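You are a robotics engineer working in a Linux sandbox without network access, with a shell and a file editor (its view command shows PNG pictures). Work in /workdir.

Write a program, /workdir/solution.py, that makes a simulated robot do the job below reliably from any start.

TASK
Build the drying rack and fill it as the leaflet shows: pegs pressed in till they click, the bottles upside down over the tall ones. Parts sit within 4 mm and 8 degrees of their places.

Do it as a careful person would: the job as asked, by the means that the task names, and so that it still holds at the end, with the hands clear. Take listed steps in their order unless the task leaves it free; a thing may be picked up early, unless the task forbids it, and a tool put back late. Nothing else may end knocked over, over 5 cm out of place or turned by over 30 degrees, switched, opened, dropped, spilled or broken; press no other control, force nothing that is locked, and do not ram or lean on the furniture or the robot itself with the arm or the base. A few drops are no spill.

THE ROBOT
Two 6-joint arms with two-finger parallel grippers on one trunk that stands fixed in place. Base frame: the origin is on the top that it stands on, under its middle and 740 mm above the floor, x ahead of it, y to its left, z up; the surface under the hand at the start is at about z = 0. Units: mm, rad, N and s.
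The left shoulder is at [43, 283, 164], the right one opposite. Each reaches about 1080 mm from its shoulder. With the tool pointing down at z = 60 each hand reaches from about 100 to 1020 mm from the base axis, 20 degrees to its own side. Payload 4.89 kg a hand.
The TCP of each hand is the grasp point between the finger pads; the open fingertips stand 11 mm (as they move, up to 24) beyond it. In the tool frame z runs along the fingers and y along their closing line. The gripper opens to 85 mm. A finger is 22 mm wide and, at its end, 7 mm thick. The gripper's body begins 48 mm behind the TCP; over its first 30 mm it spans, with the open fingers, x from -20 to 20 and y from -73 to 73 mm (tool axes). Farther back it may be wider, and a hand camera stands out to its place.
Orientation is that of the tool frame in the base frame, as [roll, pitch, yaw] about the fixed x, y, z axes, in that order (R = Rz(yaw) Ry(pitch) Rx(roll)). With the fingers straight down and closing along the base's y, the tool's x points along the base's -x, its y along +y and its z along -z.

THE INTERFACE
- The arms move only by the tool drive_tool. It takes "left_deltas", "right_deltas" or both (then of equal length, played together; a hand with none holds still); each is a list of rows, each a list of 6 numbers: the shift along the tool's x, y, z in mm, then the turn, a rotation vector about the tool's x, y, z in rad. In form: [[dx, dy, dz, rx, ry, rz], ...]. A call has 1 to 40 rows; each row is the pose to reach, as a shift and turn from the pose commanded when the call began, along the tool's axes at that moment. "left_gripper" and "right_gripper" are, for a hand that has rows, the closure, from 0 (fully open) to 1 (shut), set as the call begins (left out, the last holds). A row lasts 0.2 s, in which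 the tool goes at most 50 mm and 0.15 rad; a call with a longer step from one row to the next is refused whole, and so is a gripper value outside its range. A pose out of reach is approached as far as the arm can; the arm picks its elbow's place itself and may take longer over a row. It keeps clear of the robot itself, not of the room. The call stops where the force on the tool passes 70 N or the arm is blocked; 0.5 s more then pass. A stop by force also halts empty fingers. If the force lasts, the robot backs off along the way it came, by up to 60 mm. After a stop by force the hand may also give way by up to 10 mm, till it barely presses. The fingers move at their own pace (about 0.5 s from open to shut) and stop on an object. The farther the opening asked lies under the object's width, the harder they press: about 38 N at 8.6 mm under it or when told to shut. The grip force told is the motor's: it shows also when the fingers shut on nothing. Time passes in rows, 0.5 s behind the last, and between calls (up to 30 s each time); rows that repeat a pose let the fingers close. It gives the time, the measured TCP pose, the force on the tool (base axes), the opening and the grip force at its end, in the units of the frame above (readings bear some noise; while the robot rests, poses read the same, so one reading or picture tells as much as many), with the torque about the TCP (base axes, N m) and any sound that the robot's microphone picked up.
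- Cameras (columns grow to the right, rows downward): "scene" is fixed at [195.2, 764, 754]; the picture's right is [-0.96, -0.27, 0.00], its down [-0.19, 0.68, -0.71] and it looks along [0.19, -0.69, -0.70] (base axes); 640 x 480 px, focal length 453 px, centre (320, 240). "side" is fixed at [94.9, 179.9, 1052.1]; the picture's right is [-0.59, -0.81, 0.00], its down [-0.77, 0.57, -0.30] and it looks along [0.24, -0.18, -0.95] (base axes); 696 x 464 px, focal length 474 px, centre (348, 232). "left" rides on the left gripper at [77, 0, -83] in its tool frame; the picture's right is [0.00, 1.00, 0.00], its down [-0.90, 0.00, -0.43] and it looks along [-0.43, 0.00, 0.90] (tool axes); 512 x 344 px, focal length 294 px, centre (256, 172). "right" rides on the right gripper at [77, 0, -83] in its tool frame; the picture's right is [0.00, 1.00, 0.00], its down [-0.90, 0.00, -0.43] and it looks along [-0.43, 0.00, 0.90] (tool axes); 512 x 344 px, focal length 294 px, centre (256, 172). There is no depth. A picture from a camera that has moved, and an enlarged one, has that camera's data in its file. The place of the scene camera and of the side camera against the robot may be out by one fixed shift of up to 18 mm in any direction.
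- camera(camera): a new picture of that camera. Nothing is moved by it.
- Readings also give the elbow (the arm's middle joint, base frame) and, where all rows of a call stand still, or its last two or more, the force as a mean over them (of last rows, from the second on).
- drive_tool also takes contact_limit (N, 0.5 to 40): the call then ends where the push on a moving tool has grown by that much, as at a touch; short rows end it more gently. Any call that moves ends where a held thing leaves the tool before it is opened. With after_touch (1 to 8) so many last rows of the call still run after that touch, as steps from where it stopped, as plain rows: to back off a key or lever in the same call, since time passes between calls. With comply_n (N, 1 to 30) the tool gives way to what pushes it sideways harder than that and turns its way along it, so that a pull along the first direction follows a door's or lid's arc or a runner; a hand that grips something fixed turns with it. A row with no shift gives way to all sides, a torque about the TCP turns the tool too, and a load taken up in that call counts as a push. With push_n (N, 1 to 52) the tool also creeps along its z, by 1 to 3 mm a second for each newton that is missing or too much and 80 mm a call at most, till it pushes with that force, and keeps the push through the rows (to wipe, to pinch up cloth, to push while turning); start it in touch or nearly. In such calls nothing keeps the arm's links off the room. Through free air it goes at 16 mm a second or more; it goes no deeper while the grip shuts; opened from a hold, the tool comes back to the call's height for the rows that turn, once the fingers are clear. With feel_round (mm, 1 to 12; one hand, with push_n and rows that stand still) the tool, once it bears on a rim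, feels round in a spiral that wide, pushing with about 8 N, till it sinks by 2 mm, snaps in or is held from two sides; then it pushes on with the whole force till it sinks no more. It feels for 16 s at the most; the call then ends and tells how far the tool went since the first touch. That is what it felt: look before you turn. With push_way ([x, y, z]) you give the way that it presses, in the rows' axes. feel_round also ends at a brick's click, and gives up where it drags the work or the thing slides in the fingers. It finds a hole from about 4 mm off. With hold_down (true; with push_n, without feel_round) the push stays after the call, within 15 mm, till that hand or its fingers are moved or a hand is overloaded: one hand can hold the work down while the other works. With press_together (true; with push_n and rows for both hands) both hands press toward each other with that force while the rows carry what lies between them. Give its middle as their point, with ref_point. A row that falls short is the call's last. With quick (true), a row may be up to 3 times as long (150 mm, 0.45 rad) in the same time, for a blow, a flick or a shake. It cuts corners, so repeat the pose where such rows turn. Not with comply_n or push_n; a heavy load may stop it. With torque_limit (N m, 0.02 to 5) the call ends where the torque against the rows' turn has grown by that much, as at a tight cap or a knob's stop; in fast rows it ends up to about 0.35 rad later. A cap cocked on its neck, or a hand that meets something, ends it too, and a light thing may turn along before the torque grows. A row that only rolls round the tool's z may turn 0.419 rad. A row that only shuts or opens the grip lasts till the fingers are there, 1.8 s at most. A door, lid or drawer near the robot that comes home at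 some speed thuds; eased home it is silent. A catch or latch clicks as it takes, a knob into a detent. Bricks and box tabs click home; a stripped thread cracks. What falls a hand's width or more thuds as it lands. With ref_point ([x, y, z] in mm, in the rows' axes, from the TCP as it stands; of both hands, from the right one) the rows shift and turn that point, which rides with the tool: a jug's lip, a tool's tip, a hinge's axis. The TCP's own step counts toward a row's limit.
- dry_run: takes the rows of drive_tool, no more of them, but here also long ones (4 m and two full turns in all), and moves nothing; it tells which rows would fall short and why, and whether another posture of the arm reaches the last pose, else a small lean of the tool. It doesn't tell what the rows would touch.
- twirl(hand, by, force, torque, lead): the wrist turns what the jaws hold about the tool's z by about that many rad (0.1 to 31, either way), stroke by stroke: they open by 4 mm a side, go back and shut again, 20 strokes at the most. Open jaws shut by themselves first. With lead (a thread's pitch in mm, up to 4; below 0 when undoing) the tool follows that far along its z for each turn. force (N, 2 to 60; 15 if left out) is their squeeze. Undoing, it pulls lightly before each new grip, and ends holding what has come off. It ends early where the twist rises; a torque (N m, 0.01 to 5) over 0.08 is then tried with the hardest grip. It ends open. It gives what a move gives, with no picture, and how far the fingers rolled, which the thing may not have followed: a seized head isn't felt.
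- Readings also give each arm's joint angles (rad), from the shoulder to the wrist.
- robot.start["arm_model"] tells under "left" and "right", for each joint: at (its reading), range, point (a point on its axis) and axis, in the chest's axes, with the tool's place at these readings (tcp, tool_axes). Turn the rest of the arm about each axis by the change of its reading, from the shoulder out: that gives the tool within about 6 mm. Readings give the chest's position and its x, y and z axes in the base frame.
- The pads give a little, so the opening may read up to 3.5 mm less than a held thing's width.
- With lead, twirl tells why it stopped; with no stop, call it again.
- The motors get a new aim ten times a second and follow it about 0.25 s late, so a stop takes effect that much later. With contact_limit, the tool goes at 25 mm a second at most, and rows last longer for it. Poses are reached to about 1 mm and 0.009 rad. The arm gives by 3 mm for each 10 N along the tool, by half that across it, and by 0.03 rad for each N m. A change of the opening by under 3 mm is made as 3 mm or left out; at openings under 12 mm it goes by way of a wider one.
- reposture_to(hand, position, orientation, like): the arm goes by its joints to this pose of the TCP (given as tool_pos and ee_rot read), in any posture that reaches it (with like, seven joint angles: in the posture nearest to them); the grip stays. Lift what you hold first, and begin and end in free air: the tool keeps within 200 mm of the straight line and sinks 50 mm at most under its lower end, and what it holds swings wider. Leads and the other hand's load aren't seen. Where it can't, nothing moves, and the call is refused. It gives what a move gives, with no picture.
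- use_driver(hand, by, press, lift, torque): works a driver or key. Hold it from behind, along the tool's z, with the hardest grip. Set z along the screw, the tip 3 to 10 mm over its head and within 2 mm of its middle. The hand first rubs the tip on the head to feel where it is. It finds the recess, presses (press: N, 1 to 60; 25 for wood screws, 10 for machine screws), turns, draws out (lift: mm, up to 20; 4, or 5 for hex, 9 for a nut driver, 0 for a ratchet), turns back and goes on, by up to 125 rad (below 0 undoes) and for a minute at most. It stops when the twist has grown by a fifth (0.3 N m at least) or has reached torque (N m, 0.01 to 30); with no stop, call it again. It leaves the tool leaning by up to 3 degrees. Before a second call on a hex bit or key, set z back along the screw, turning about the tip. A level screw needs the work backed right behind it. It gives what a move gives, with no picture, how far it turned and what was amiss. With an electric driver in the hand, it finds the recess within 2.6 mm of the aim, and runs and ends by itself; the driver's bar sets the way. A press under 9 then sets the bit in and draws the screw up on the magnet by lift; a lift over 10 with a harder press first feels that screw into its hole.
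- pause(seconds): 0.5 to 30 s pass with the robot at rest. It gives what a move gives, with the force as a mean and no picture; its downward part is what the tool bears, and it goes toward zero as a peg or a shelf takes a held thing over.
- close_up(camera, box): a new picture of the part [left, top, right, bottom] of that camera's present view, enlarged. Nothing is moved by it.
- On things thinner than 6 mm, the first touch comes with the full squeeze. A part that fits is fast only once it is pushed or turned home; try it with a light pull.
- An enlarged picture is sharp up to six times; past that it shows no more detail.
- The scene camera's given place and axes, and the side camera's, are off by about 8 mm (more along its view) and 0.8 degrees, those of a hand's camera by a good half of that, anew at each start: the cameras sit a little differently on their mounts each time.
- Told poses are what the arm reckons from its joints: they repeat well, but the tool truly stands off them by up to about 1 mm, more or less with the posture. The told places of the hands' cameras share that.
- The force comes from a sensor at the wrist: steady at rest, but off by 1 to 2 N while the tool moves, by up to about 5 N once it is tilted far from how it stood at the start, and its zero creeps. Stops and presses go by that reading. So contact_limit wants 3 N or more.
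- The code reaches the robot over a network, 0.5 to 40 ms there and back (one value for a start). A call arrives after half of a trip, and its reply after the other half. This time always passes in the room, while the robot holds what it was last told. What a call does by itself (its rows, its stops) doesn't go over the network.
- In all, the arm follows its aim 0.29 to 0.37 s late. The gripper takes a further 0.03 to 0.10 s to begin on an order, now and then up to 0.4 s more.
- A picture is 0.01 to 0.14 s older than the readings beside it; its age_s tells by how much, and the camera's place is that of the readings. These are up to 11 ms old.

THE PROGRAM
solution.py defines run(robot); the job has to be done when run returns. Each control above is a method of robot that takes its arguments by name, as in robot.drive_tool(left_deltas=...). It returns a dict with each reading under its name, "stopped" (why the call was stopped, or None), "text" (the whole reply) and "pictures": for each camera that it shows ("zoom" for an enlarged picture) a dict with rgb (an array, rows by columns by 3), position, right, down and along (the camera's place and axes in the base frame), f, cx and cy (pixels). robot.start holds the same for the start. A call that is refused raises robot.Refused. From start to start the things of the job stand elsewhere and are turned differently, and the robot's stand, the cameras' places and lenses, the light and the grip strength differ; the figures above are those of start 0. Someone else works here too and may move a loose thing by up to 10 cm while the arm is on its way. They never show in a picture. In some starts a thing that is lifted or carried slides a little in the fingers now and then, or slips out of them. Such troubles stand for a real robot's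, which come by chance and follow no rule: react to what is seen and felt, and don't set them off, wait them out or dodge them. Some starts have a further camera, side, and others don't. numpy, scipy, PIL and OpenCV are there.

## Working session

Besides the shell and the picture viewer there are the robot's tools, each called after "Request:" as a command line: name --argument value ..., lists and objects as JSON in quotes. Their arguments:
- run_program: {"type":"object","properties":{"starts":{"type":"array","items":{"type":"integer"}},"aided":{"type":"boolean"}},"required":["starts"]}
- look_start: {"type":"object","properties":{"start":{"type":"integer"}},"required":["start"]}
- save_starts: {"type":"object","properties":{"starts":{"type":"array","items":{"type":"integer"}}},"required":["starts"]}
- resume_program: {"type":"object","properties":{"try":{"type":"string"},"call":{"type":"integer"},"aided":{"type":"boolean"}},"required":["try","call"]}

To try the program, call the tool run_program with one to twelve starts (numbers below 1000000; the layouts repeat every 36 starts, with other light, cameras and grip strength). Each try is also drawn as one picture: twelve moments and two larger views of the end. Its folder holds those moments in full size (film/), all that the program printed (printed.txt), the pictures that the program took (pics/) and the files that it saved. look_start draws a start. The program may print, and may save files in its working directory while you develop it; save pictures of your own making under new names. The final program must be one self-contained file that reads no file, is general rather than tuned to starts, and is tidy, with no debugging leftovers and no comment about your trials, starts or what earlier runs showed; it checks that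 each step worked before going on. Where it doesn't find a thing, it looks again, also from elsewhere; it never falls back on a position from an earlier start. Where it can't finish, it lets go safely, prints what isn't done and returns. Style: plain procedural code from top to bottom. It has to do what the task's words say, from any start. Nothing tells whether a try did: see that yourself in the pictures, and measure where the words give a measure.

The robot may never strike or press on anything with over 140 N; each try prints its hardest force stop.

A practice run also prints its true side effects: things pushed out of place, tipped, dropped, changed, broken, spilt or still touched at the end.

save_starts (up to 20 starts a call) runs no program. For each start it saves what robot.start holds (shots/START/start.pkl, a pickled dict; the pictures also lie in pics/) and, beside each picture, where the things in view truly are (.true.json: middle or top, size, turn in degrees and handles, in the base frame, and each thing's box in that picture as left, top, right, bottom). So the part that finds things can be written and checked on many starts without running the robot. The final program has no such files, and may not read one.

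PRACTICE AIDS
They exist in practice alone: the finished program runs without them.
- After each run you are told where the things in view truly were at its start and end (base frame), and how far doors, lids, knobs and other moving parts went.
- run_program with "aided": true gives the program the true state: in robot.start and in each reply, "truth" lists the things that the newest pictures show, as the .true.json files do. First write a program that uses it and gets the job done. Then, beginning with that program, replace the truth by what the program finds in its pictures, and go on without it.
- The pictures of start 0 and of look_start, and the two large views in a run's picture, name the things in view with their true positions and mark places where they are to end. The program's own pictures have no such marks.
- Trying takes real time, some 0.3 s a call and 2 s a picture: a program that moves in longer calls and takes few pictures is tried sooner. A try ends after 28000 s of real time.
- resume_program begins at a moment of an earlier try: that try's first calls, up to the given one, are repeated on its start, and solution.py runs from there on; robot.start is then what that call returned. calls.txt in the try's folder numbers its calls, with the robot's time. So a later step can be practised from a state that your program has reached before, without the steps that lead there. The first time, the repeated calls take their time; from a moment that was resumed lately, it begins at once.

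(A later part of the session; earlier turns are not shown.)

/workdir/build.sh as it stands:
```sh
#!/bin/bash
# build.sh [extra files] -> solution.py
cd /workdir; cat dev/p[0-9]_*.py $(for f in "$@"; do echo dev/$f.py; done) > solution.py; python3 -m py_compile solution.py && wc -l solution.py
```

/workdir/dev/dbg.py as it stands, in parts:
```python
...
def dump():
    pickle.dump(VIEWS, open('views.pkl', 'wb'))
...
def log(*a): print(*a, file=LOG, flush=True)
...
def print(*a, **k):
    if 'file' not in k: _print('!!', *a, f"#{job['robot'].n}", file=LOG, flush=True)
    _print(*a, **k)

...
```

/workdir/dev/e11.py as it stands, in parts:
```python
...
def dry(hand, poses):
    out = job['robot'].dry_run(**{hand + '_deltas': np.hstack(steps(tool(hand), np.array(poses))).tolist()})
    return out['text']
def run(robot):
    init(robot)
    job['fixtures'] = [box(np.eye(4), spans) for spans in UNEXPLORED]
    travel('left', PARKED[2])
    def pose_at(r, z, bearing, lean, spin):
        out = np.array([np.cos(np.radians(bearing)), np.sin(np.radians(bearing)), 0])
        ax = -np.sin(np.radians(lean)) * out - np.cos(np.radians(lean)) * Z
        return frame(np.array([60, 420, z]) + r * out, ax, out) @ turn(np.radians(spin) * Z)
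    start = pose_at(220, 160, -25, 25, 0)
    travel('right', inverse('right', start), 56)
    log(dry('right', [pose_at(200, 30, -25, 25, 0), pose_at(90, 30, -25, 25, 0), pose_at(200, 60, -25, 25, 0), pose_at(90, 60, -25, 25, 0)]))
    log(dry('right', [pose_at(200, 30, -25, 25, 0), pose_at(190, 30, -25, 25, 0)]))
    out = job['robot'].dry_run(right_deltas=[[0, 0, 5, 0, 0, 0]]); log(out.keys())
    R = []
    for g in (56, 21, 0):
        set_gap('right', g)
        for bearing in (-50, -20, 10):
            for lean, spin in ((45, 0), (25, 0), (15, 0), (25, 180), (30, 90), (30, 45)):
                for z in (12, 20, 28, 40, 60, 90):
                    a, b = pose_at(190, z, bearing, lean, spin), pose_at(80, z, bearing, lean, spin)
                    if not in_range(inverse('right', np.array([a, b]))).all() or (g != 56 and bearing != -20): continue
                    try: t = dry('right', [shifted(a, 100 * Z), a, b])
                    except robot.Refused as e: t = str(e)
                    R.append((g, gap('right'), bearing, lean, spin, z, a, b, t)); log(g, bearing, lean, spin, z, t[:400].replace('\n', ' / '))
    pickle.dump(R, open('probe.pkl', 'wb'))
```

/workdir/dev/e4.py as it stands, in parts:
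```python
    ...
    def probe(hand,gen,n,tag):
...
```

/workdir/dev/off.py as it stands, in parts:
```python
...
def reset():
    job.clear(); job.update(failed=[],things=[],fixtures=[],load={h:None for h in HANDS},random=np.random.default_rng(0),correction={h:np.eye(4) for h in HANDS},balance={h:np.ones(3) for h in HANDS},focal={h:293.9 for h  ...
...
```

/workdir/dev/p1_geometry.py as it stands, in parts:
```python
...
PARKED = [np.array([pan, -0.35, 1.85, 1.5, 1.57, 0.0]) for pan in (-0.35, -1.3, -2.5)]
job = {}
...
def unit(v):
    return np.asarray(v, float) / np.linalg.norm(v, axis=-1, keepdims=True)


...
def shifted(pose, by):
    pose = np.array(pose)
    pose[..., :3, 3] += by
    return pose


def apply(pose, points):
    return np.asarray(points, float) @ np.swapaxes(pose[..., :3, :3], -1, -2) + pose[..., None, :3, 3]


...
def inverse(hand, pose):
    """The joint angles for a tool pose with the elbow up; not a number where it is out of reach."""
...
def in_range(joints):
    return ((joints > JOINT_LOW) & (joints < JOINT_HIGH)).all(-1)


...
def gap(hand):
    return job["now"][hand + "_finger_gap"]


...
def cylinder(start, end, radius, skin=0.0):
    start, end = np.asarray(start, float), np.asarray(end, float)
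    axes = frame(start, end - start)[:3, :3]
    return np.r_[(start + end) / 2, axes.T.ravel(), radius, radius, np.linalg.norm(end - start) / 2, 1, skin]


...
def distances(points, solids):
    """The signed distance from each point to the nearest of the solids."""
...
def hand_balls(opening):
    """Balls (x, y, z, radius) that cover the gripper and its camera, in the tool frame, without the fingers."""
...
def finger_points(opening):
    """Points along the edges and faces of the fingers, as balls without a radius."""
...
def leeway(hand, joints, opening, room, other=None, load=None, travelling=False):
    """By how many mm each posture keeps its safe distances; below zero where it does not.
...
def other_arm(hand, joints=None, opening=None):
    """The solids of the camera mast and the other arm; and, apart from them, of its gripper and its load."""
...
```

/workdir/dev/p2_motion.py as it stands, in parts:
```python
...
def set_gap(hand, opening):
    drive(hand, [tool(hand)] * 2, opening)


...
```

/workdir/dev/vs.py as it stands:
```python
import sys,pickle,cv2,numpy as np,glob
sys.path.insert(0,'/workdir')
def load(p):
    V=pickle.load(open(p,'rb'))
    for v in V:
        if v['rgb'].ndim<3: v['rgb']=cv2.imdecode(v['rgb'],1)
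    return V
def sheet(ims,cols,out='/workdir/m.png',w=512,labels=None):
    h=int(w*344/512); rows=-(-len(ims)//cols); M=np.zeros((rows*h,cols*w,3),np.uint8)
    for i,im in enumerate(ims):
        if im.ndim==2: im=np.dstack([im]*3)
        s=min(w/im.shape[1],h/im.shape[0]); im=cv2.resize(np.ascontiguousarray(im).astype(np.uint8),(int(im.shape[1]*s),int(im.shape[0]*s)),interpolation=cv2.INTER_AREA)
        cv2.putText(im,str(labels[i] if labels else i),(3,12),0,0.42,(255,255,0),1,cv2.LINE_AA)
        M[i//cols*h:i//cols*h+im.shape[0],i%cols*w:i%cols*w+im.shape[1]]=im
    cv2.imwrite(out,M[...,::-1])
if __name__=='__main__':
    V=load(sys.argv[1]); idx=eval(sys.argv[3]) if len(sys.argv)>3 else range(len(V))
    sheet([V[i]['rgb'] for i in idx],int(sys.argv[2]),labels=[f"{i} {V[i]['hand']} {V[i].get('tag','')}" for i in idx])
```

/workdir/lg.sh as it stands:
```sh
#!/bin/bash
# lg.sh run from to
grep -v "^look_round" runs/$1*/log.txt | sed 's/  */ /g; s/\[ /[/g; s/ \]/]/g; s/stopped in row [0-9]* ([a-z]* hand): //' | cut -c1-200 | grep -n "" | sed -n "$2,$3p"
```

```bash
cd /workdir && cat > /tmp/a.py <<'E'
exec(open('/workdir/dev/off.py').read())
import re
R=pickle.load(open('/workdir/runs/025_start12/probe.pkl','rb'))
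for g,gp,bearing,lean,spin,z,a,b,t in R:
    m=re.search(r'short: row 3 \(row 3: the arm would meet (the [a-z\' ]+); short by ([0-9.]+)',t)
    if not m: continue
    T=shifted(b,unit((a-b)[:3,3])*float(m[2]))
    P=apply(T,finger_points(float(g))[:,:3]); r=np.hypot(P[:,0]-60,P[:,1]-420); k=r.argmin()
    B=hand_balls(float(g)); Q=apply(T,B[:,:3]); rb=np.hypot(Q[:,0]-60,Q[:,1]-420)-B[:,3]; j=rb.argmin()
    print(g,bearing,lean,spin,z,m[1][4:9],'tcp r',80+float(m[2]),'| finger r %.1f z %.0f'%(r[k],P[k,2]),'| ball r %.0f z %.0f'%(rb[j],Q[j,2]),B[j])
E
python3 /tmp/a.py | awk 'NR<=24 || ($2==-20)' | cut -c1-130
```

```text
56 -50 45 0 12 robot tcp r 89.0 | finger r 72.9 z 6 | ball r 100 z 39 [-11.   36.  -27.3   7. ]
56 -50 45 0 20 robot tcp r 98.0 | finger r 81.3 z 14 | ball r 108 z 47 [-11.   36.  -27.3   7. ]
56 -50 45 0 28 robot tcp r 106.0 | finger r 88.8 z 22 | ball r 116 z 55 [-11.   36.  -27.3   7. ]
56 -50 45 0 40 robot tcp r 117.0 | finger r 99.3 z 34 | ball r 126 z 67 [-11.   36.  -27.3   7. ]
56 -50 45 0 60 robot tcp r 117.0 | finger r 99.3 z 54 | ball r 126 z 87 [-11.   36.  -27.3   7. ]
56 -50 45 0 90 robot tcp r 109.0 | finger r 91.7 z 84 | ball r 119 z 117 [-11.   36.  -27.3   7. ]
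56 -50 25 0 12 robot tcp r 98.0 | finger r 84.5 z -1 | ball r 79 z 113 [-42.   0. -92.  20.]
56 -50 25 0 20 robot tcp r 101.0 | finger r 87.3 z 7 | ball r 82 z 121 [-42.   0. -92.  20.]
56 -50 25 0 28 robot tcp r 106.0 | finger r 92.1 z 15 | ball r 87 z 129 [-42.   0. -92.  20.]
56 -50 25 0 40 robot tcp r 111.0 | finger r 96.8 z 27 | ball r 92 z 141 [-42.   0. -92.  20.]
56 -50 25 0 60 robot tcp r 115.0 | finger r 100.7 z 47 | ball r 96 z 161 [-42.   0. -92.  20.]
56 -50 25 0 90 robot tcp r 112.0 | finger r 97.8 z 77 | ball r 93 z 191 [-42.   0. -92.  20.]
56 -50 15 0 12 robot tcp r 106.0 | finger r 94.5 z -4 | ball r 69 z 112 [-42.   0. -92.  20.]
56 -50 15 0 20 robot tcp r 106.0 | finger r 94.5 z 4 | ball r 69 z 120 [-42.   0. -92.  20.]
56 -50 15 0 28 robot tcp r 106.0 | finger r 94.5 z 12 | ball r 69 z 128 [-42.   0. -92.  20.]
56 -50 15 0 40 other tcp r 109.0 | finger r 97.4 z 24 | ball r 72 z 140 [-42.   0. -92.  20.]
56 -50 15 0 60 other tcp r 112.0 | finger r 100.3 z 44 | ball r 75 z 160 [-42.   0. -92.  20.]
56 -50 15 0 90 other tcp r 112.0 | finger r 100.3 z 74 | ball r 75 z 190 [-42.   0. -92.  20.]
56 -50 30 90 12 robot tcp r 141.0 | finger r 97.9 z 19 | ball r 103 z 66 [ -6.   52.  -32.3   9. ]
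56 -50 30 90 20 robot tcp r 143.0 | finger r 99.9 z 27 | ball r 105 z 74 [ -6.   52.  -32.3   9. ]
56 -50 30 90 28 robot tcp r 146.0 | finger r 102.9 z 35 | ball r 108 z 82 [ -6.   52.  -32.3   9. ]
56 -50 30 90 40 robot tcp r 146.0 | finger r 102.9 z 47 | ball r 108 z 94 [ -6.   52.  -32.3   9. ]
56 -50 30 90 60 robot tcp r 146.0 | finger r 102.9 z 67 | ball r 108 z 114 [ -6.   52.  -32.3   9. ]
56 -50 30 90 90 other tcp r 117.0 | finger r 73.9 z 97 | ball r 79 z 144 [ -6.   52.  -32.3   9. ]
56 -20 45 0 12 robot tcp r 92.0 | finger r 75.7 z 6 | ball r 103 z 39 [-11.   36.  -27.3   7. ]
56 -20 45 0 20 robot tcp r 100.0 | finger r 83.1 z 14 | ball r 110 z 47 [-11.   36.  -27.3   7. ]
56 -20 45 0 28 robot tcp r 107.0 | finger r 89.8 z 22 | ball r 117 z 55 [-11.   36.  -27.3   7. ]
56 -20 45 0 40 robot tcp r 118.0 | finger r 100.3 z 34 | ball r 127 z 67 [-11.   36.  -27.3   7. ]
56 -20 45 0 60 robot tcp r 120.0 | finger r 102.2 z 54 | ball r 129 z 87 [-11.   36.  -27.3   7. ]
56 -20 45 0 90 robot tcp r 109.0 | finger r 91.7 z 84 | ball r 119 z 117 [-11.   36.  -27.3   7. ]
56 -20 25 0 12 robot tcp r 100.0 | finger r 86.4 z -1 | ball r 81 z 113 [-42.   0. -92.  20.]
56 -20 25 0 20 robot tcp r 103.0 | finger r 89.2 z 7 | ball r 84 z 121 [-42.   0. -92.  20.]
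56 -20 25 0 28 robot tcp r 106.0 | finger r 92.1 z 15 | ball r 87 z 129 [-42.   0. -92.  20.]
56 -20 25 0 40 robot tcp r 112.0 | finger r 97.8 z 27 | ball r 93 z 141 [-42.   0. -92.  20.]
56 -20 25 0 60 robot tcp r 115.0 | finger r 100.7 z 47 | ball r 96 z 161 [-42.   0. -92.  20.]
56 -20 25 0 90 robot tcp r 112.0 | finger r 97.8 z 77 | ball r 93 z 191 [-42.   0. -92.  20.]
56 -20 15 0 12 robot tcp r 104.0 | finger r 92.6 z -4 | ball r 67 z 112 [-42.   0. -92.  20.]
56 -20 15 0 20 other tcp r 106.0 | finger r 94.5 z 4 | ball r 69 z 120 [-42.   0. -92.  20.]
56 -20 15 0 28 other tcp r 107.0 | finger r 95.5 z 12 | ball r 70 z 128 [-42.   0. -92.  20.]
56 -20 15 0 40 other tcp r 111.0 | finger r 99.3 z 24 | ball r 74 z 140 [-42.   0. -92.  20.]
56 -20 15 0 60 other tcp r 115.0 | finger r 103.1 z 44 | ball r 78 z 160 [-42.   0. -92.  20.]
56 -20 15 0 90 other tcp r 120.0 | finger r 108.0 z 74 | ball r 83 z 190 [-42.   0. -92.  20.]
56 -20 25 180 12 other tcp r 127.0 | finger r 112.3 z -1 | ball r 74 z 135 [ 80.   0. -98.  22.]
56 -20 25 180 20 other tcp r 129.0 | finger r 114.2 z 7 | ball r 76 z 143 [ 80.   0. -98.  22.]
56 -20 25 180 28 other tcp r 130.0 | finger r 115.2 z 15 | ball r 77 z 151 [ 80.   0. -98.  22.]
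56 -20 25 180 40 other tcp r 132.0 | finger r 117.1 z 27 | ball r 79 z 163 [ 80.   0. -98.  22.]
56 -20 25 180 60 other tcp r 132.0 | finger r 117.1 z 47 | ball r 79 z 183 [ 80.   0. -98.  22.]
56 -20 25 180 90 other tcp r 130.0 | finger r 115.2 z 77 | ball r 77 z 213 [ 80.   0. -98.  22.]
56 -20 30 90 12 robot tcp r 132.0 | finger r 88.9 z 19 | ball r 94 z 66 [  6.   52.  -32.3   9. ]
56 -20 30 90 20 robot tcp r 132.0 | finger r 88.9 z 27 | ball r 94 z 74 [  6.   52.  -32.3   9. ]
56 -20 30 90 28 robot tcp r 133.0 | finger r 89.9 z 35 | ball r 95 z 82 [  6.   52.  -32.3   9. ]
56 -20 30 90 40 robot tcp r 133.0 | finger r 89.9 z 47 | ball r 95 z 94 [  6.   52.  -32.3   9. ]
56 -20 30 90 60 robot tcp r 133.0 | finger r 89.9 z 67 | ball r 95 z 114 [  6.   52.  -32.3   9. ]
56 -20 30 90 90 other tcp r 121.0 | finger r 77.9 z 97 | ball r 83 z 144 [  6.   52.  -32.3   9. ]
56 -20 30 45 12 robot tcp r 124.0 | finger r 87.4 z 11 | ball r 101 z 60 [ -6.   52.  -32.3   9. ]
56 -20 30 45 20 robot tcp r 126.0 | finger r 89.4 z 19 | ball r 102 z 68 [ -6.   52.  -32.3   9. ]
56 -20 30 45 28 robot tcp r 129.0 | finger r 92.3 z 27 | ball r 105 z 76 [ -6.   52.  -32.3   9. ]
56 -20 30 45 40 robot tcp r 130.0 | finger r 93.3 z 39 | ball r 106 z 88 [ -6.   52.  -32.3   9. ]
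56 -20 30 45 60 robot tcp r 130.0 | finger r 93.3 z 59 | ball r 106 z 108 [ -6.   52.  -32.3   9. ]
56 -20 30 45 90 other tcp r 101.0 | finger r 65.0 z 89 | ball r 79 z 138 [ -6.   52.  -32.3   9. ]
21 -20 45 0 12 robot tcp r 94.0 | finger r 70.0 z 3 | ball r 97 z 36 [-11.  -18.5 -23.    7. ]
21 -20 45 0 20 robot tcp r 98.0 | finger r 74.0 z 11 | ball r 101 z 44 [-11.  -18.5 -23.    7. ]
21 -20 45 0 28 robot tcp r 106.0 | finger r 81.9 z 19 | ball r 109 z 52 [-11.  -18.5 -23.    7. ]
21 -20 45 0 40 robot tcp r 118.0 | finger r 93.8 z 31 | ball r 121 z 64 [-11.  -18.5 -23.    7. ]
21 -20 45 0 60 robot tcp r 121.0 | finger r 96.8 z 51 | ball r 124 z 84 [-11.   18.5 -23.    7. ]
21 -20 45 0 90 robot tcp r 114.0 | finger r 89.9 z 81 | ball r 117 z 114 [-11.   18.5 -23.    7. ]
21 -20 25 0 12 robot tcp r 101.0 | finger r 81.6 z -5 | ball r 82 z 113 [-42.   0. -92.  20.]
21 -20 25 0 20 robot tcp r 101.0 | finger r 81.6 z 3 | ball r 82 z 121 [-42.   0. -92.  20.]
21 -20 25 0 28 robot tcp r 104.0 | finger r 84.5 z 11 | ball r 85 z 129 [-42.   0. -92.  20.]
21 -20 25 0 40 robot tcp r 111.0 | finger r 91.5 z 23 | ball r 92 z 141 [-42.   0. -92.  20.]
21 -20 25 0 60 robot tcp r 117.0 | finger r 97.5 z 43 | ball r 98 z 161 [-42.   0. -92.  20.]
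21 -20 25 0 90 robot tcp r 115.0 | finger r 95.5 z 73 | ball r 96 z 191 [-42.   0. -92.  20.]
21 -20 15 0 12 robot tcp r 104.0 | finger r 87.8 z -8 | ball r 67 z 112 [-42.   0. -92.  20.]
21 -20 15 0 20 other tcp r 106.0 | finger r 89.8 z -0 | ball r 69 z 120 [-42.   0. -92.  20.]
21 -20 15 0 28 other tcp r 107.0 | finger r 90.8 z 8 | ball r 70 z 128 [-42.   0. -92.  20.]
21 -20 15 0 40 other tcp r 111.0 | finger r 94.7 z 20 | ball r 74 z 140 [-42.   0. -92.  20.]
21 -20 15 0 60 other tcp r 115.0 | finger r 98.7 z 40 | ball r 78 z 160 [-42.   0. -92.  20.]
21 -20 15 0 90 other tcp r 120.0 | finger r 103.7 z 70 | ball r 83 z 190 [-42.   0. -92.  20.]
21 -20 25 180 12 other tcp r 127.0 | finger r 107.4 z -5 | ball r 74 z 135 [ 80.   0. -98.  22.]
21 -20 25 180 20 other tcp r 129.0 | finger r 109.4 z 3 | ball r 76 z 143 [ 80.   0. -98.  22.]
21 -20 25 180 28 other tcp r 130.0 | finger r 110.4 z 11 | ball r 77 z 151 [ 80.   0. -98.  22.]
21 -20 25 180 40 other tcp r 132.0 | finger r 112.4 z 23 | ball r 79 z 163 [ 80.   0. -98.  22.]
21 -20 25 180 60 other tcp r 132.0 | finger r 112.4 z 43 | ball r 79 z 183 [ 80.   0. -98.  22.]
21 -20 25 180 90 other tcp r 129.0 | finger r 109.4 z 73 | ball r 76 z 213 [ 80.   0. -98.  22.]
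21 -20 30 90 12 robot tcp r 120.0 | finger r 89.9 z 7 | ball r 95 z 53 [  6.   34.5 -28.    9. ]
21 -20 30 90 20 robot tcp r 120.0 | finger r 89.9 z 15 | ball r 95 z 61 [  6.   34.5 -28.    9. ]
21 -20 30 90 28 robot tcp r 120.0 | finger r 89.9 z 23 | ball r 95 z 69 [  6.   34.5 -28.    9. ]
21 -20 30 90 40 robot tcp r 121.0 | finger r 90.9 z 35 | ball r 96 z 81 [  6.   34.5 -28.    9. ]
21 -20 30 90 60 robot tcp r 121.0 | finger r 90.9 z 55 | ball r 96 z 101 [  6.   34.5 -28.    9. ]
21 -20 30 90 90 robot tcp r 115.0 | finger r 84.9 z 85 | ball r 90 z 131 [  6.   34.5 -28.    9. ]
21 -20 30 45 12 robot tcp r 115.0 | finger r 85.4 z 1 | ball r 97 z 51 [ -6.   34.5 -28.    9. ]
21 -20 30 45 20 robot tcp r 115.0 | finger r 85.4 z 9 | ball r 97 z 59 [ -6.   34.5 -28.    9. ]
21 -20 30 45 28 robot tcp r 115.0 | finger r 85.4 z 17 | ball r 97 z 67 [ -6.   34.5 -28.    9. ]
21 -20 30 45 40 robot tcp r 117.0 | finger r 87.4 z 29 | ball r 99 z 79 [ -6.   34.5 -28.    9. ]
21 -20 30 45 60 robot tcp r 117.0 | finger r 87.4 z 49 | ball r 99 z 99 [ -6.   34.5 -28.    9. ]
21 -20 30 45 90 robot tcp r 112.0 | finger r 82.4 z 79 | ball r 94 z 129 [ -6.   34.5 -28.    9. ]
0 -20 45 0 12 robot tcp r 91.0 | finger r 66.3 z 3 | ball r 93 z 36 [-11.     8.   -23.08   7.  ]
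0 -20 45 0 20 robot tcp r 94.0 | finger r 69.3 z 11 | ball r 96 z 44 [-11.     8.   -23.08   7.  ]
0 -20 45 0 28 robot tcp r 101.0 | finger r 76.3 z 19 | ball r 103 z 52 [-11.     8.   -23.08   7.  ]
0 -20 45 0 40 robot tcp r 114.0 | finger r 89.3 z 31 | ball r 116 z 64 [-11.     8.   -23.08   7.  ]
0 -20 45 0 60 robot tcp r 117.0 | finger r 92.3 z 51 | ball r 119 z 84 [-11.     8.   -23.08   7.  ]
0 -20 45 0 90 robot tcp r 109.0 | finger r 84.3 z 81 | ball r 111 z 114 [-11.     8.   -23.08   7.  ]
0 -20 25 0 12 robot tcp r 100.0 | finger r 79.9 z -5 | ball r 81 z 113 [-42.   0. -92.  20.]
0 -20 25 0 20 robot tcp r 100.0 | finger r 79.9 z 3 | ball r 81 z 121 [-42.   0. -92.  20.]
0 -20 25 0 28 robot tcp r 101.0 | finger r 80.9 z 11 | ball r 82 z 129 [-42.   0. -92.  20.]
0 -20 25 0 40 robot tcp r 107.0 | finger r 86.9 z 23 | ball r 88 z 141 [-42.   0. -92.  20.]
0 -20 25 0 60 robot tcp r 112.0 | finger r 91.9 z 43 | ball r 93 z 161 [-42.   0. -92.  20.]
0 -20 25 0 90 robot tcp r 112.0 | finger r 91.9 z 73 | ball r 93 z 191 [-42.   0. -92.  20.]
0 -20 15 0 12 robot tcp r 104.0 | finger r 87.2 z -8 | ball r 67 z 112 [-42.   0. -92.  20.]
0 -20 15 0 20 other tcp r 106.0 | finger r 89.2 z -0 | ball r 69 z 120 [-42.   0. -92.  20.]
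0 -20 15 0 28 other tcp r 107.0 | finger r 90.2 z 8 | ball r 70 z 128 [-42.   0. -92.  20.]
0 -20 15 0 40 other tcp r 111.0 | finger r 94.2 z 20 | ball r 74 z 140 [-42.   0. -92.  20.]
0 -20 15 0 60 other tcp r 115.0 | finger r 98.2 z 40 | ball r 78 z 160 [-42.   0. -92.  20.]
0 -20 15 0 90 other tcp r 120.0 | finger r 103.2 z 70 | ball r 83 z 190 [-42.   0. -92.  20.]
0 -20 25 180 12 other tcp r 127.0 | finger r 106.9 z -5 | ball r 74 z 135 [ 80.   0. -98.  22.]
0 -20 25 180 20 other tcp r 129.0 | finger r 108.9 z 3 | ball r 76 z 143 [ 80.   0. -98.  22.]
0 -20 25 180 28 other tcp r 130.0 | finger r 109.9 z 11 | ball r 77 z 151 [ 80.   0. -98.  22.]
0 -20 25 180 40 other tcp r 132.0 | finger r 111.9 z 23 | ball r 79 z 163 [ 80.   0. -98.  22.]
0 -20 25 180 60 other tcp r 132.0 | finger r 111.9 z 43 | ball r 79 z 183 [ 80.   0. -98.  22.]
0 -20 25 180 90 other tcp r 129.0 | finger r 108.9 z 73 | ball r 76 z 213 [ 80.   0. -98.  22.]
0 -20 30 90 12 robot tcp r 114.0 | finger r 93.0 z 2 | ball r 89 z 94 [ -6.  55. -63.   9.]
0 -20 30 90 20 robot tcp r 112.0 | finger r 91.0 z 10 | ball r 87 z 102 [ -6.  55. -63.   9.]
0 -20 30 90 28 robot tcp r 111.0 | finger r 90.0 z 18 | ball r 86 z 110 [ -6.  55. -63.   9.]
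0 -20 30 90 40 robot tcp r 111.0 | finger r 90.0 z 30 | ball r 86 z 122 [ -6.  55. -63.   9.]
0 -20 30 90 60 robot tcp r 111.0 | finger r 90.0 z 50 | ball r 86 z 142 [ -6.  55. -63.   9.]
0 -20 30 90 90 robot tcp r 111.0 | finger r 90.0 z 80 | ball r 86 z 172 [ -6.  55. -63.   9.]
0 -20 30 45 12 robot tcp r 109.0 | finger r 85.7 z -2 | ball r 96 z 47 [ -6.    24.   -28.08   9.  ]
0 -20 30 45 20 robot tcp r 109.0 | finger r 85.7 z 6 | ball r 96 z 55 [ -6.    24.   -28.08   9.  ]
0 -20 30 45 28 robot tcp r 107.0 | finger r 83.7 z 14 | ball r 94 z 63 [ -6.    24.   -28.08   9.  ]
0 -20 30 45 40 robot tcp r 107.0 | finger r 83.7 z 26 | ball r 94 z 75 [ -6.    24.   -28.08   9.  ]
0 -20 30 45 60 robot tcp r 114.0 | finger r 90.7 z 46 | ball r 101 z 95 [ -6.    24.   -28.08   9.  ]
0 -20 30 45 90 robot tcp r 112.0 | finger r 88.7 z 76 | ball r 99 z 125 [ -6.    24.   -28.08   9.  ]
```

```bash
cd /workdir && python3 - <<'E'
s=open('dev/e11.py').read()
i=s.index("    log(dry('right', [pose_at(200, 30, -25")
s=s[:i]+'''    R = []
    def probe(g, bearing, lean, spin, z):
        a, b = pose_at(170, z, bearing, lean, spin), pose_at(50, z, bearing, lean, spin)
        if not in_range(inverse('right', np.array([a, b]))).all(): return
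        try: t = dry('right', [shifted(a, 100 * Z), a, b])
        except robot.Refused as e: t = str(e)
        R.append((g, gap('right'), bearing, lean, spin, z, a, b, t))
    set_gap('right', 0)
    for bearing in range(-110, 50, 8):
        for z in (20, 55): probe(0, bearing, 45, 0, z)
    for bearing in (-60, -42, -20, 0):
        for z in range(5, 130, 7): probe(0, bearing, 70, 0, z)
    rng = np.random.default_rng(1)
    for g in (18, 21, 53, 56):
        set_gap('right', g)
        for _ in range(110):
            probe(g, rng.uniform(-90, 30), rng.uniform(12, 55), rng.uniform(-90, 90), rng.uniform(18, 60))
    pickle.dump(R, open('probe.pkl', 'wb'))
'''
open('dev/e11.py','w').write(s)
E
./build.sh dbg e11
```

```text
2031 solution.py
```

Request:
run_program --starts '[12]' --aided true

```text
start 12: the program ran to its end; ended at 30 s after 432 calls; force stops 0; side effects: none; picture: runs/026_start12/film.png
truly, at the start (base frame, mm): white peg deck middle [410.0, 350.0, 24.0], turned -90.0 degrees; small blue bottle middle [470.0, 101.0, 62.0], turned 175.0 degrees; small blue bottle middle [437.0, -174.0, 62.0], turned -135.0 degrees; small blue bottle middle [468.0, -301.0, 62.0], turned 173.0 degrees; black collar middle [298.0, 346.0, 15.0], turned -96.0 degrees; orange seal middle [315.0, -100.0, 17.0], turned -90.0 degrees; black collar middle [275.0, 276.0, 15.0], turned 100.0 degrees; orange seal middle [315.0, -175.0, 17.0], turned -90.0 degrees; teal brush holder middle [255.0, -275.0, 37.0], turned -104.0 degrees; pink neck brush middle [382.0, -255.0, 70.0], turned -90.0 degrees; tall green peg middle [230.0, -90.0, 51.0], turned -90.0 degrees; tall green peg middle [230.0, -145.0, 51.0], turned -90.0 degrees; tall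 green peg middle [230.0, -200.0, 51.0], turned -90.0 degrees; short yellow peg middle [163.0, 388.0, 6.0], turned -3.0 degrees; short yellow peg middle [263.0, 464.0, 12.0], turned -51.0 degrees; short yellow peg middle [195.0, 353.0, 12.0], turned 130.0 degrees
truly, at the end (base frame, mm): white peg deck middle [410.0, 350.0, 24.0], turned -90.0 degrees; small blue bottle middle [470.0, 101.0, 62.0], turned 175.0 degrees; small blue bottle middle [437.0, -174.0, 62.0], turned -135.0 degrees; small blue bottle middle [468.0, -301.0, 62.0], turned 173.0 degrees; black collar middle [298.0, 346.0, 15.0], turned -96.0 degrees; orange seal middle [315.0, -100.0, 17.0], turned -90.0 degrees; black collar middle [275.0, 276.0, 15.0], turned 100.0 degrees; orange seal middle [315.0, -175.0, 17.0], turned -90.0 degrees; teal brush holder middle [255.0, -275.0, 37.0], turned -104.0 degrees; pink neck brush middle [382.0, -255.0, 70.0], turned -90.0 degrees; tall green peg middle [230.0, -90.0, 51.0], turned -90.0 degrees; tall green peg middle [230.0, -145.0, 51.0], turned -90.0 degrees; tall green peg middle [230.0, -200.0, 51.0], turned -90.0 degrees; short yellow peg middle [163.0, 388.0, 6.0], turned -3.0 degrees; short yellow peg middle [263.0, 464.0, 12.0], turned -51.0 degrees; short yellow peg middle [195.0, 353.0, 12.0], turned 130.0 degrees
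```

```bash
cd /workdir && sed -i 's/025_start12/026_start12/; s/80+float/50+float/' /tmp/a.py && python3 /tmp/a.py | awk '$1==0' | cut -d'|' -f1,2 | awk '{printf "%s/%s/%s %s r%s z%s;  ", $2,$3,$5,substr($6,1,1),$13,$15} END{print ""}' | fold -w 200
```

```text
-86/45/55 r r95.3 z46;  -78/45/20 r r72.3 z11;  -78/45/55 r r95.3 z46;  -70/45/20 r r78.3 z11;  -70/45/55 r r101.3 z46;  -62/45/20 r r80.3 z11;  -62/45/55 r r104.3 z46;  -54/45/20 r r81.3 z11;  -54/45
/55 r r104.3 z46;  -46/45/20 r r80.3 z11;  -46/45/55 r r104.3 z46;  -38/45/20 r r77.3 z11;  -38/45/55 r r101.3 z46;  -30/45/20 r r72.3 z11;  -30/45/55 r r96.3 z46;  -22/45/20 r r66.3 z11;  -22/45/55 r
 r90.3 z46;  -14/45/20 r r74.3 z11;  -14/45/55 r r96.3 z46;  -6/45/20 r r77.3 z11;  -6/45/55 r r101.3 z46;  -60/70/5 r r47.8 z7;  -60/70/12 r r60.8 z14;  -60/70/19 r r70.8 z21;  -60/70/26 r r91.8 z28;
  -60/70/33 r r103.8 z35;  -60/70/40 r r103.8 z42;  -60/70/47 r r103.8 z49;  -60/70/54 r r103.8 z56;  -60/70/61 r r103.8 z63;  -60/70/68 r r103.8 z70;  -60/70/75 r r103.8 z77;  -60/70/82 r r100.8 z84;
  -60/70/89 r r98.8 z91;  -60/70/96 r r93.8 z98;  -60/70/103 o r65.8 z105;  -60/70/110 o r69.8 z112;  -60/70/117 o r73.8 z119;  -60/70/124 o r75.8 z126;  -42/70/5 r r47.8 z7;  -42/70/12 r r59.8 z14;  
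-42/70/19 r r69.8 z21;  -42/70/26 r r89.8 z28;  -42/70/33 r r102.8 z35;  -42/70/40 r r102.8 z42;  -42/70/47 r r102.8 z49;  -42/70/54 r r102.8 z56;  -42/70/61 r r102.8 z63;  -42/70/68 r r102.8 z70;  -4
2/70/75 r r100.8 z77;  -42/70/82 r r98.8 z84;  -42/70/89 r r95.8 z91;  -42/70/96 r r92.8 z98;  -42/70/103 o r67.8 z105;  -42/70/110 o r70.8 z112;  -42/70/117 o r74.8 z119;  -42/70/124 o r77.8 z126;  -
20/70/5 r r38.8 z7;  -20/70/12 r r51.8 z14;  -20/70/19 r r58.8 z21;  -20/70/26 r r77.8 z28;  -20/70/33 r r91.8 z35;  -20/70/40 r r91.8 z42;  -20/70/47 r r90.8 z49;  -20/70/54 r r91.8 z56;  -20/70/61 r
 r91.8 z63;  -20/70/68 r r91.8 z70;  -20/70/75 r r89.8 z77;  -20/70/82 r r87.8 z84;  -20/70/89 r r84.8 z91;  -20/70/96 r r74.8 z98;  -20/70/103 o r68.8 z105;  -20/70/110 o r73.8 z112;  -20/70/117 o r7
5.8 z119;  -20/70/124 o r78.8 z126;  
```

```bash
cd /workdir && cat > /tmp/a.py <<'E'
exec(open('/workdir/dev/off.py').read())
import re
R=pickle.load(open('/workdir/runs/025_start12/probe.pkl','rb'))+pickle.load(open('/workdir/runs/026_start12/probe.pkl','rb'))
D=[];O=[]
for g,gp,bearing,lean,spin,z,a,b,t in R:
    m=re.search(r'short: row 3 \(row 3: the arm would meet (the [a-z\' ]+); short by ([0-9.]+)',t)
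    if not m or lean>60: continue
    T=shifted(b,unit((a-b)[:3,3])*float(m[2]))
    B=np.r_[finger_points(float(g)),hand_balls(float(g))]
    if apply(T,B[:,:3])[:,2].min()<-1: continue
    (D if 'robot' in m[1] else O).append((apply(T,B[:,:3]),B[:,3],(g,round(bearing),round(lean),round(spin),round(z),round(float(np.hypot(T[0,3]-60,T[1,3]-420)))),T,g))
print(len(D),len(O))
for zl,zh,rad,skin in [(0,100,76,22),(50,80,75,30),(52,80,75,30),(48,80,75,30),(48,80,80,25),(44,80,85,20),(40,80,90,15),(36,85,95,10),(55,80,65,40),(60,80,55,50),(50,70,70,35),(50,70,70,37)]:
    S=[cylinder((60,420,zl),(60,420,zh),rad,skin)]
    c=np.array([(distances(P,S)-r).min() for P,r,*_ in D]); k=np.argsort(-c)[:3]
    print(zl,zh,rad,skin,'max %.1f p95 %.1f mean %.1f'%(c.max(),np.percentile(c,95),c.mean()),[D[i][2] for i in k])
reset(); c=[]
for P,r,info,T,g in O:
    J=inverse('right',T); job['now']={'left_finger_gap':85.}
    c.append(leeway('right',J,float(g),[],other_arm('right',PARKED[2]))[0,2])
print(np.sort(c))
E
python3 /tmp/a.py
```

```text
294 42
0 100 76 22 max 7.3 p95 5.6 mean -2.1 [(53, -71, 31, -14, 53, 128), (53, -66, 25, -7, 52, 123), (56, -74, 49, -17, 54, 129)]
50 80 75 30 max 3.2 p95 1.4 mean -6.0 [(18, -53, 30, 59, 35, 131), (21, -60, 17, -11, 52, 124), (18, -60, 16, -4, 45, 119)]
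52 80 75 30 max 4.2 p95 2.1 mean -5.6 [(18, -53, 30, 59, 35, 131), (21, -60, 17, -11, 52, 124), (18, -66, 33, -21, 44, 128)]
48 80 75 30 max 2.5 p95 0.5 mean -6.4 [(21, -60, 17, -11, 52, 124), (18, -53, 30, 59, 35, 131), (18, -60, 16, -4, 45, 119)]
48 80 80 25 max 2.9 p95 1.1 mean -6.1 [(18, -53, 30, 59, 35, 131), (21, -60, 17, -11, 52, 124), (18, -60, 16, -4, 45, 119)]
44 80 85 20 max 1.8 p95 0.2 mean -6.5 [(21, -60, 17, -11, 52, 124), (18, -53, 30, 59, 35, 131), (18, -60, 16, -4, 45, 119)]
40 80 90 15 max 1.0 p95 -0.7 mean -6.8 [(21, -60, 17, -11, 52, 124), (18, -53, 30, 59, 35, 131), (53, -71, 31, -14, 53, 128)]
36 85 95 10 max 0.3 p95 -1.0 mean -7.2 [(53, -71, 31, -14, 53, 128), (21, -50, 26, 53, 31, 129), (21, -60, 17, -11, 52, 124)]
55 80 65 40 max 4.4 p95 2.0 mean -5.5 [(18, -53, 30, 59, 35, 131), (21, -60, 17, -11, 52, 124), (18, -50, 46, -35, 37, 133)]
60 80 55 50 max 5.1 p95 3.0 mean -5.0 [(21, -60, 17, -11, 52, 124), (18, -50, 46, -35, 37, 133), (18, -66, 33, -21, 44, 128)]
50 70 70 35 max 2.9 p95 0.8 mean -6.0 [(21, -60, 17, -11, 52, 124), (18, -53, 30, 59, 35, 131), (18, -60, 16, -4, 45, 119)]
50 70 70 37 max 0.9 p95 -1.2 mean -8.0 [(21, -60, 17, -11, 52, 124), (18, -53, 30, 59, 35, 131), (18, -60, 16, -4, 45, 119)]
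[-26.11 -19.86 -16.97 -16.27 -15.32 -12.27 -11.76 -11.76 -11.76 -11.56  -9.76  -9.56  -9.56  -9.56  -9.35  -9.35  -9.35  -9.11  -8.83  -8.83  -8.83  -8.37  -8.37  -8.37
  -8.11  -7.66  -6.78  -6.6   -6.6   -6.6   -5.12  -4.11  -3.86  -2.09  -0.85  -0.85  -0.85  -0.81   0.61   0.61   1.46   6.47]
```

```bash
cd /workdir && ./lg.sh 024_start6 335 412 | grep -v "scan v\|fit take"; echo ======; ./lg.sh 024_start19 345 402 | grep -v "scan v\|fit take"
```

```text
335: let go at [278.35 54.18 32.09] tilt 0.1 lean 15 F [0.6, -0.5, 0.8]
336: fit refit_deck deck v[118] [322.13 27.64 23.65] d[0.19 0.48 0.01] 0.0deg m0.80 s0.52 
337: fit refit_deck deck v[118] [322.02 27.45 24.23] d[0.08 0.3 0.59] 0.3deg m0.80 s0.52 
338: fit is_seated collar v[118] [278.66 54.68 32.63] d[-1.17 0.5 -0.02] 0.0deg m0.74 s0.98 
339: seated collar (-42, 27) True
340:checkpoint 10 call 698 time 976.5
341:take ['seal', (-42, -27)] #698 t976
342: plan seal [315.79 -152.06 16.56] z[0.01 0.03 1.] m0.84: right put lean 16 pitch 15 grip [-0.26 0. 17.44] open 47.4
344: plan seal [315.59 -152.1 16.85] z[-0.02 -0.01 1.] m0.85: right put lean 14 pitch 15 grip [-0.26 0. 17.44] open 47.4
350: close right True err [0.24 -0.66 -0.64] gap 25.5 grip 5.6 F [1.3, -2.7, 0.8]
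351:!! Trouble: the seal has slipped out of the right hand. #716
352:survey [] #716 t997
354:take ['seal', (-42, -27)] #721 t999
355: plan seal [315.67 -151.14 18.73] z[0.03 -0. 1.] m0.88: right put lean 2 pitch 0 grip [0. 0. 10.47] open 47.4
357: plan seal [315.87 -151.17 17.12] z[0.02 0.01 1.] m0.85: right put lean 1 pitch 0 grip [0. 0. 14.47] open 47.4
363: close right True err [0.04 -1.07 -1.13] gap 27.9 grip 2.6 F [0.3, -0.6, 0.5]
364:put ['right', (-42, -27)] #741 t1027
365: fit refit_deck deck v[128] [321.62 27.25 23.65] d[-0.51 -0.39 0.] 0.0deg m0.75 s0.58 
366: fit refit_deck deck v[128] [321.53 27.23 23.88] d[-0.59 -0.41 0.24] 0.0deg m0.75 s0.58 
367: let go at [280.02 0.26 32.4] tilt 0.1 lean 0 F [0.2, -0.1, 0.1]
368: fit refit_deck deck v[129] [321.65 27.48 23.66] d[0.03 0.22 0.01] 0.0deg m0.84 s0.60 
369: fit refit_deck deck v[129] [321.49 27.44 24.28] d[-0.13 0.19 0.63] 0.2deg m0.84 s0.60 
370: fit is_seated seal v[129] [279.93 0.16 26.66] d[-0.04 0.18 0.] 0.0deg m0.86 s0.89 
371: seated seal (-42, -27) True
372:checkpoint 11 call 760 time 1050.1
373:take ['seal', (-42, -81)] #760 t1050
374: plan seal [315.45 -226.79 16.99] z[-0. 0.02 1.] m0.88: right put lean 15 pitch 15 grip [0.26 0. 17.44] open 47.4
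376: plan seal [315.26 -226.92 17.04] z[-0.01 0.01 1.] m0.87: right put lean 16 pitch 15 grip [0.78 0. 16.37] open 47.4
382: close right True err [-0.28 -0.52 -0.32] gap 26.4 grip 9.6 F [-1.6, -4.1, 0.6]
383: #780 right {} pos [311.6 -225.9 67.4] F [0. -0.5 -0.5] gap 27.5 grip 0.0 | the held thing left the tool; the commanded pose is now the measured one
384:!! Trouble: the right arm was stopped: the held thing left the tool; the commanded pose is now the measured one. #780
385:!! Trouble: the seal has slipped out of the right hand. #780
386:survey [] #781 t1078
388:take ['seal', (-42, -81)] #786 t1080
389: plan seal [315.7 -226.64 18.22] z[0.01 0. 1.] m0.88: right put lean 1 pitch 0 grip [0. 0. 19.47] open 47.4
391: plan seal [315.84 -226.65 16.73] z[0.01 0.03 1.] m0.86: left put lean 15 pitch 15 grip [0.26 0. 17.44] open 47.4
393: plan seal [316.05 -226.67 16.98] z[-0.01 0.03 1.] m0.88: left put lean 16 pitch 15 grip [0.26 0. 17.44] open 47.4
399: close left True err [0.07 -0.1 -1.02] gap 27.5 grip 2.4 F [-1.3, 0.3, 1.2]
400:put ['left', (-42, -81)] #812 t1109
401: fit refit_deck deck v[140] [322.61 28.01 23.66] d[0.96 0.54 -0.] 0.0deg m0.88 s0.59 
402: fit refit_deck deck v[140] [322.49 28.02 23.9] d[0.85 0.54 0.24] 0.5deg m0.89 s0.59 
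403: let go at [282.08 -53.28 32.32] tilt 0.1 lean 14 F [-0.5, 0.3, 0.1]
404: fit refit_deck deck v[141] [322.68 28.12 23.65] d[0.07 0.11 -0.] 0.0deg m0.86 s0.58 
405: fit refit_deck deck v[141] [322.4 28.09 24.17] d[-0.21 0.08 0.52] 0.6deg m0.88 s0.59 
406: fit is_seated seal v[141] [281.61 -53.13 26.67] d[-0.23 0.34 0.01] 0.0deg m0.90 s0.89 
407: seated seal (-42, -81) True
408:checkpoint 12 call 830 time 1129.0
409:take ['bottle', (40, 84)] #830 t1129
410: plan bottle [483.22 22.64 62.76] z[0.05 -0.03 -1.] m0.53: left hand over lean 3 pitch 180 grip [0. 0. 20.84] open 52.0
412: plan bottle [484.3 21.91 65.68] z[0.01 -0.01 -1.] m0.60: left hand over lean 0 pitch 180 grip [0. 0. 20.84] open 52.0
======
345: fit refit_deck deck v[121] [319.38 -20.51 23.62] d[-0.1 -0.19 -0.02] 0.0deg m0.80 s0.58 
346: fit refit_deck deck v[121] [319.6 -20.29 23.17] d[0.12 0.04 -0.46] 0.5deg m0.85 s0.59 
347: fit is_seated seal v[121] [277.81 -48.22 26.64] d[-0.08 0.07 0.02] 0.0deg m0.81 s0.88 
348: seated seal (-42, -27) True
349:checkpoint 11 call 702 time 962.1
350:take ['seal', (-42, -81)] #702 t962
351: plan seal [315.9 -276.53 18.09] z[-0. 0. 1.] m0.84: left put lean 30 pitch 30 grip [-1.5 0. 16.87] open 47.4
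353: plan seal [315.57 -275.49 19.05] z[0. -0.01 1.] m0.79: right put lean 15 pitch 15 grip [0.26 0. 20.5] open 47.4
355: plan seal [315.09 -275.89 17.98] z[0. 0.01 1.] m0.86: left put lean 30 pitch 30 grip [-0.5 0. 15.6] open 47.4
357: plan seal [315.31 -275.97 17.57] z[0. 0.01 1.] m0.83: left put lean 15 pitch 15 grip [0.78 0. 21.37] open 47.4
363: close left True err [-0.63 -0.48 -2.02] gap 26.4 grip 3.7 F [-0.8, 1.6, 4.7]
364:put ['left', (-42, -81)] #733 t1002
365: fit refit_deck deck v[128] [319.45 -20.04 23.6] d[0.07 0.47 -0.02] 0.0deg m0.83 s0.61 
366: fit refit_deck deck v[128] [319.71 -19.96 23.41] d[0.33 0.56 -0.2] 0.6deg m0.89 s0.61 
367:!! Trouble: the seal has slipped out of the left hand. #743
368:survey [] #744 t1020
370:take ['seal', (-42, -81)] #749 t1022
371: plan seal [275.84 -104.64 26.74] z[0.01 -0.04 1.] m0.92: right put lean 2 pitch 0 grip [0. 0. 21.47] open 47.4
373: plan seal [276.34 -104.5 26.45] z[-0.01 -0.01 1.] m0.82: None
375: plan seal [275.38 -104.98 26.7] z[-0. -0.03 1.] m0.90: right put lean 2 pitch 0 grip [0. 0. 21.47] open 47.4
377: plan seal [276.47 -104.8 26.78] z[-0.02 -0. 1.] m0.67: right put lean 1 pitch 0 grip [0. 0. 21.47] open 47.4
383: close right True err [-0.35 0.46 -0.48] gap 38.7 grip 41.6 F [-0.4, 0.0, 1.3]
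384: #780 right {} pos [275.5 -105. 137.4] F [-0.3 0.7 0.] gap 27.2 grip 0.1 | the held thing left the tool; the commanded pose is now the measured one
385:!! Trouble: the right arm was stopped: the held thing left the tool; the commanded pose is now the measured one. #780
386:!! Trouble: the seal has slipped out of the right hand. #780
387:survey [] #780 t1055
389:take ['seal', (-42, -81)] #785 t1058
390: plan seal [273.78 -105.77 26.67] z[-0.03 -0.01 1.] m0.91: right put lean 2 pitch 0 grip [0. 0. 20.47] open 47.4
392: plan seal [273.53 -105.84 27.87] z[0. 0.01 1.] m0.90: right put lean 1 pitch 0 grip [0. 0. 18.47] open 47.4
398: #803 right {'contact_limit': 5.0} pos [274.1 -105.3 47.7] F [0.1 0.4 1.2] gap 48.0 grip 0.2 | touch
399: close right True err [-0.34 -0.55 -6.86] gap 27.2 grip 1.8 F [-0.9, -0.3, 13.0]
400:!! Trouble: the seal has slipped out of the right hand. #805
401:survey [] #805 t1081
```

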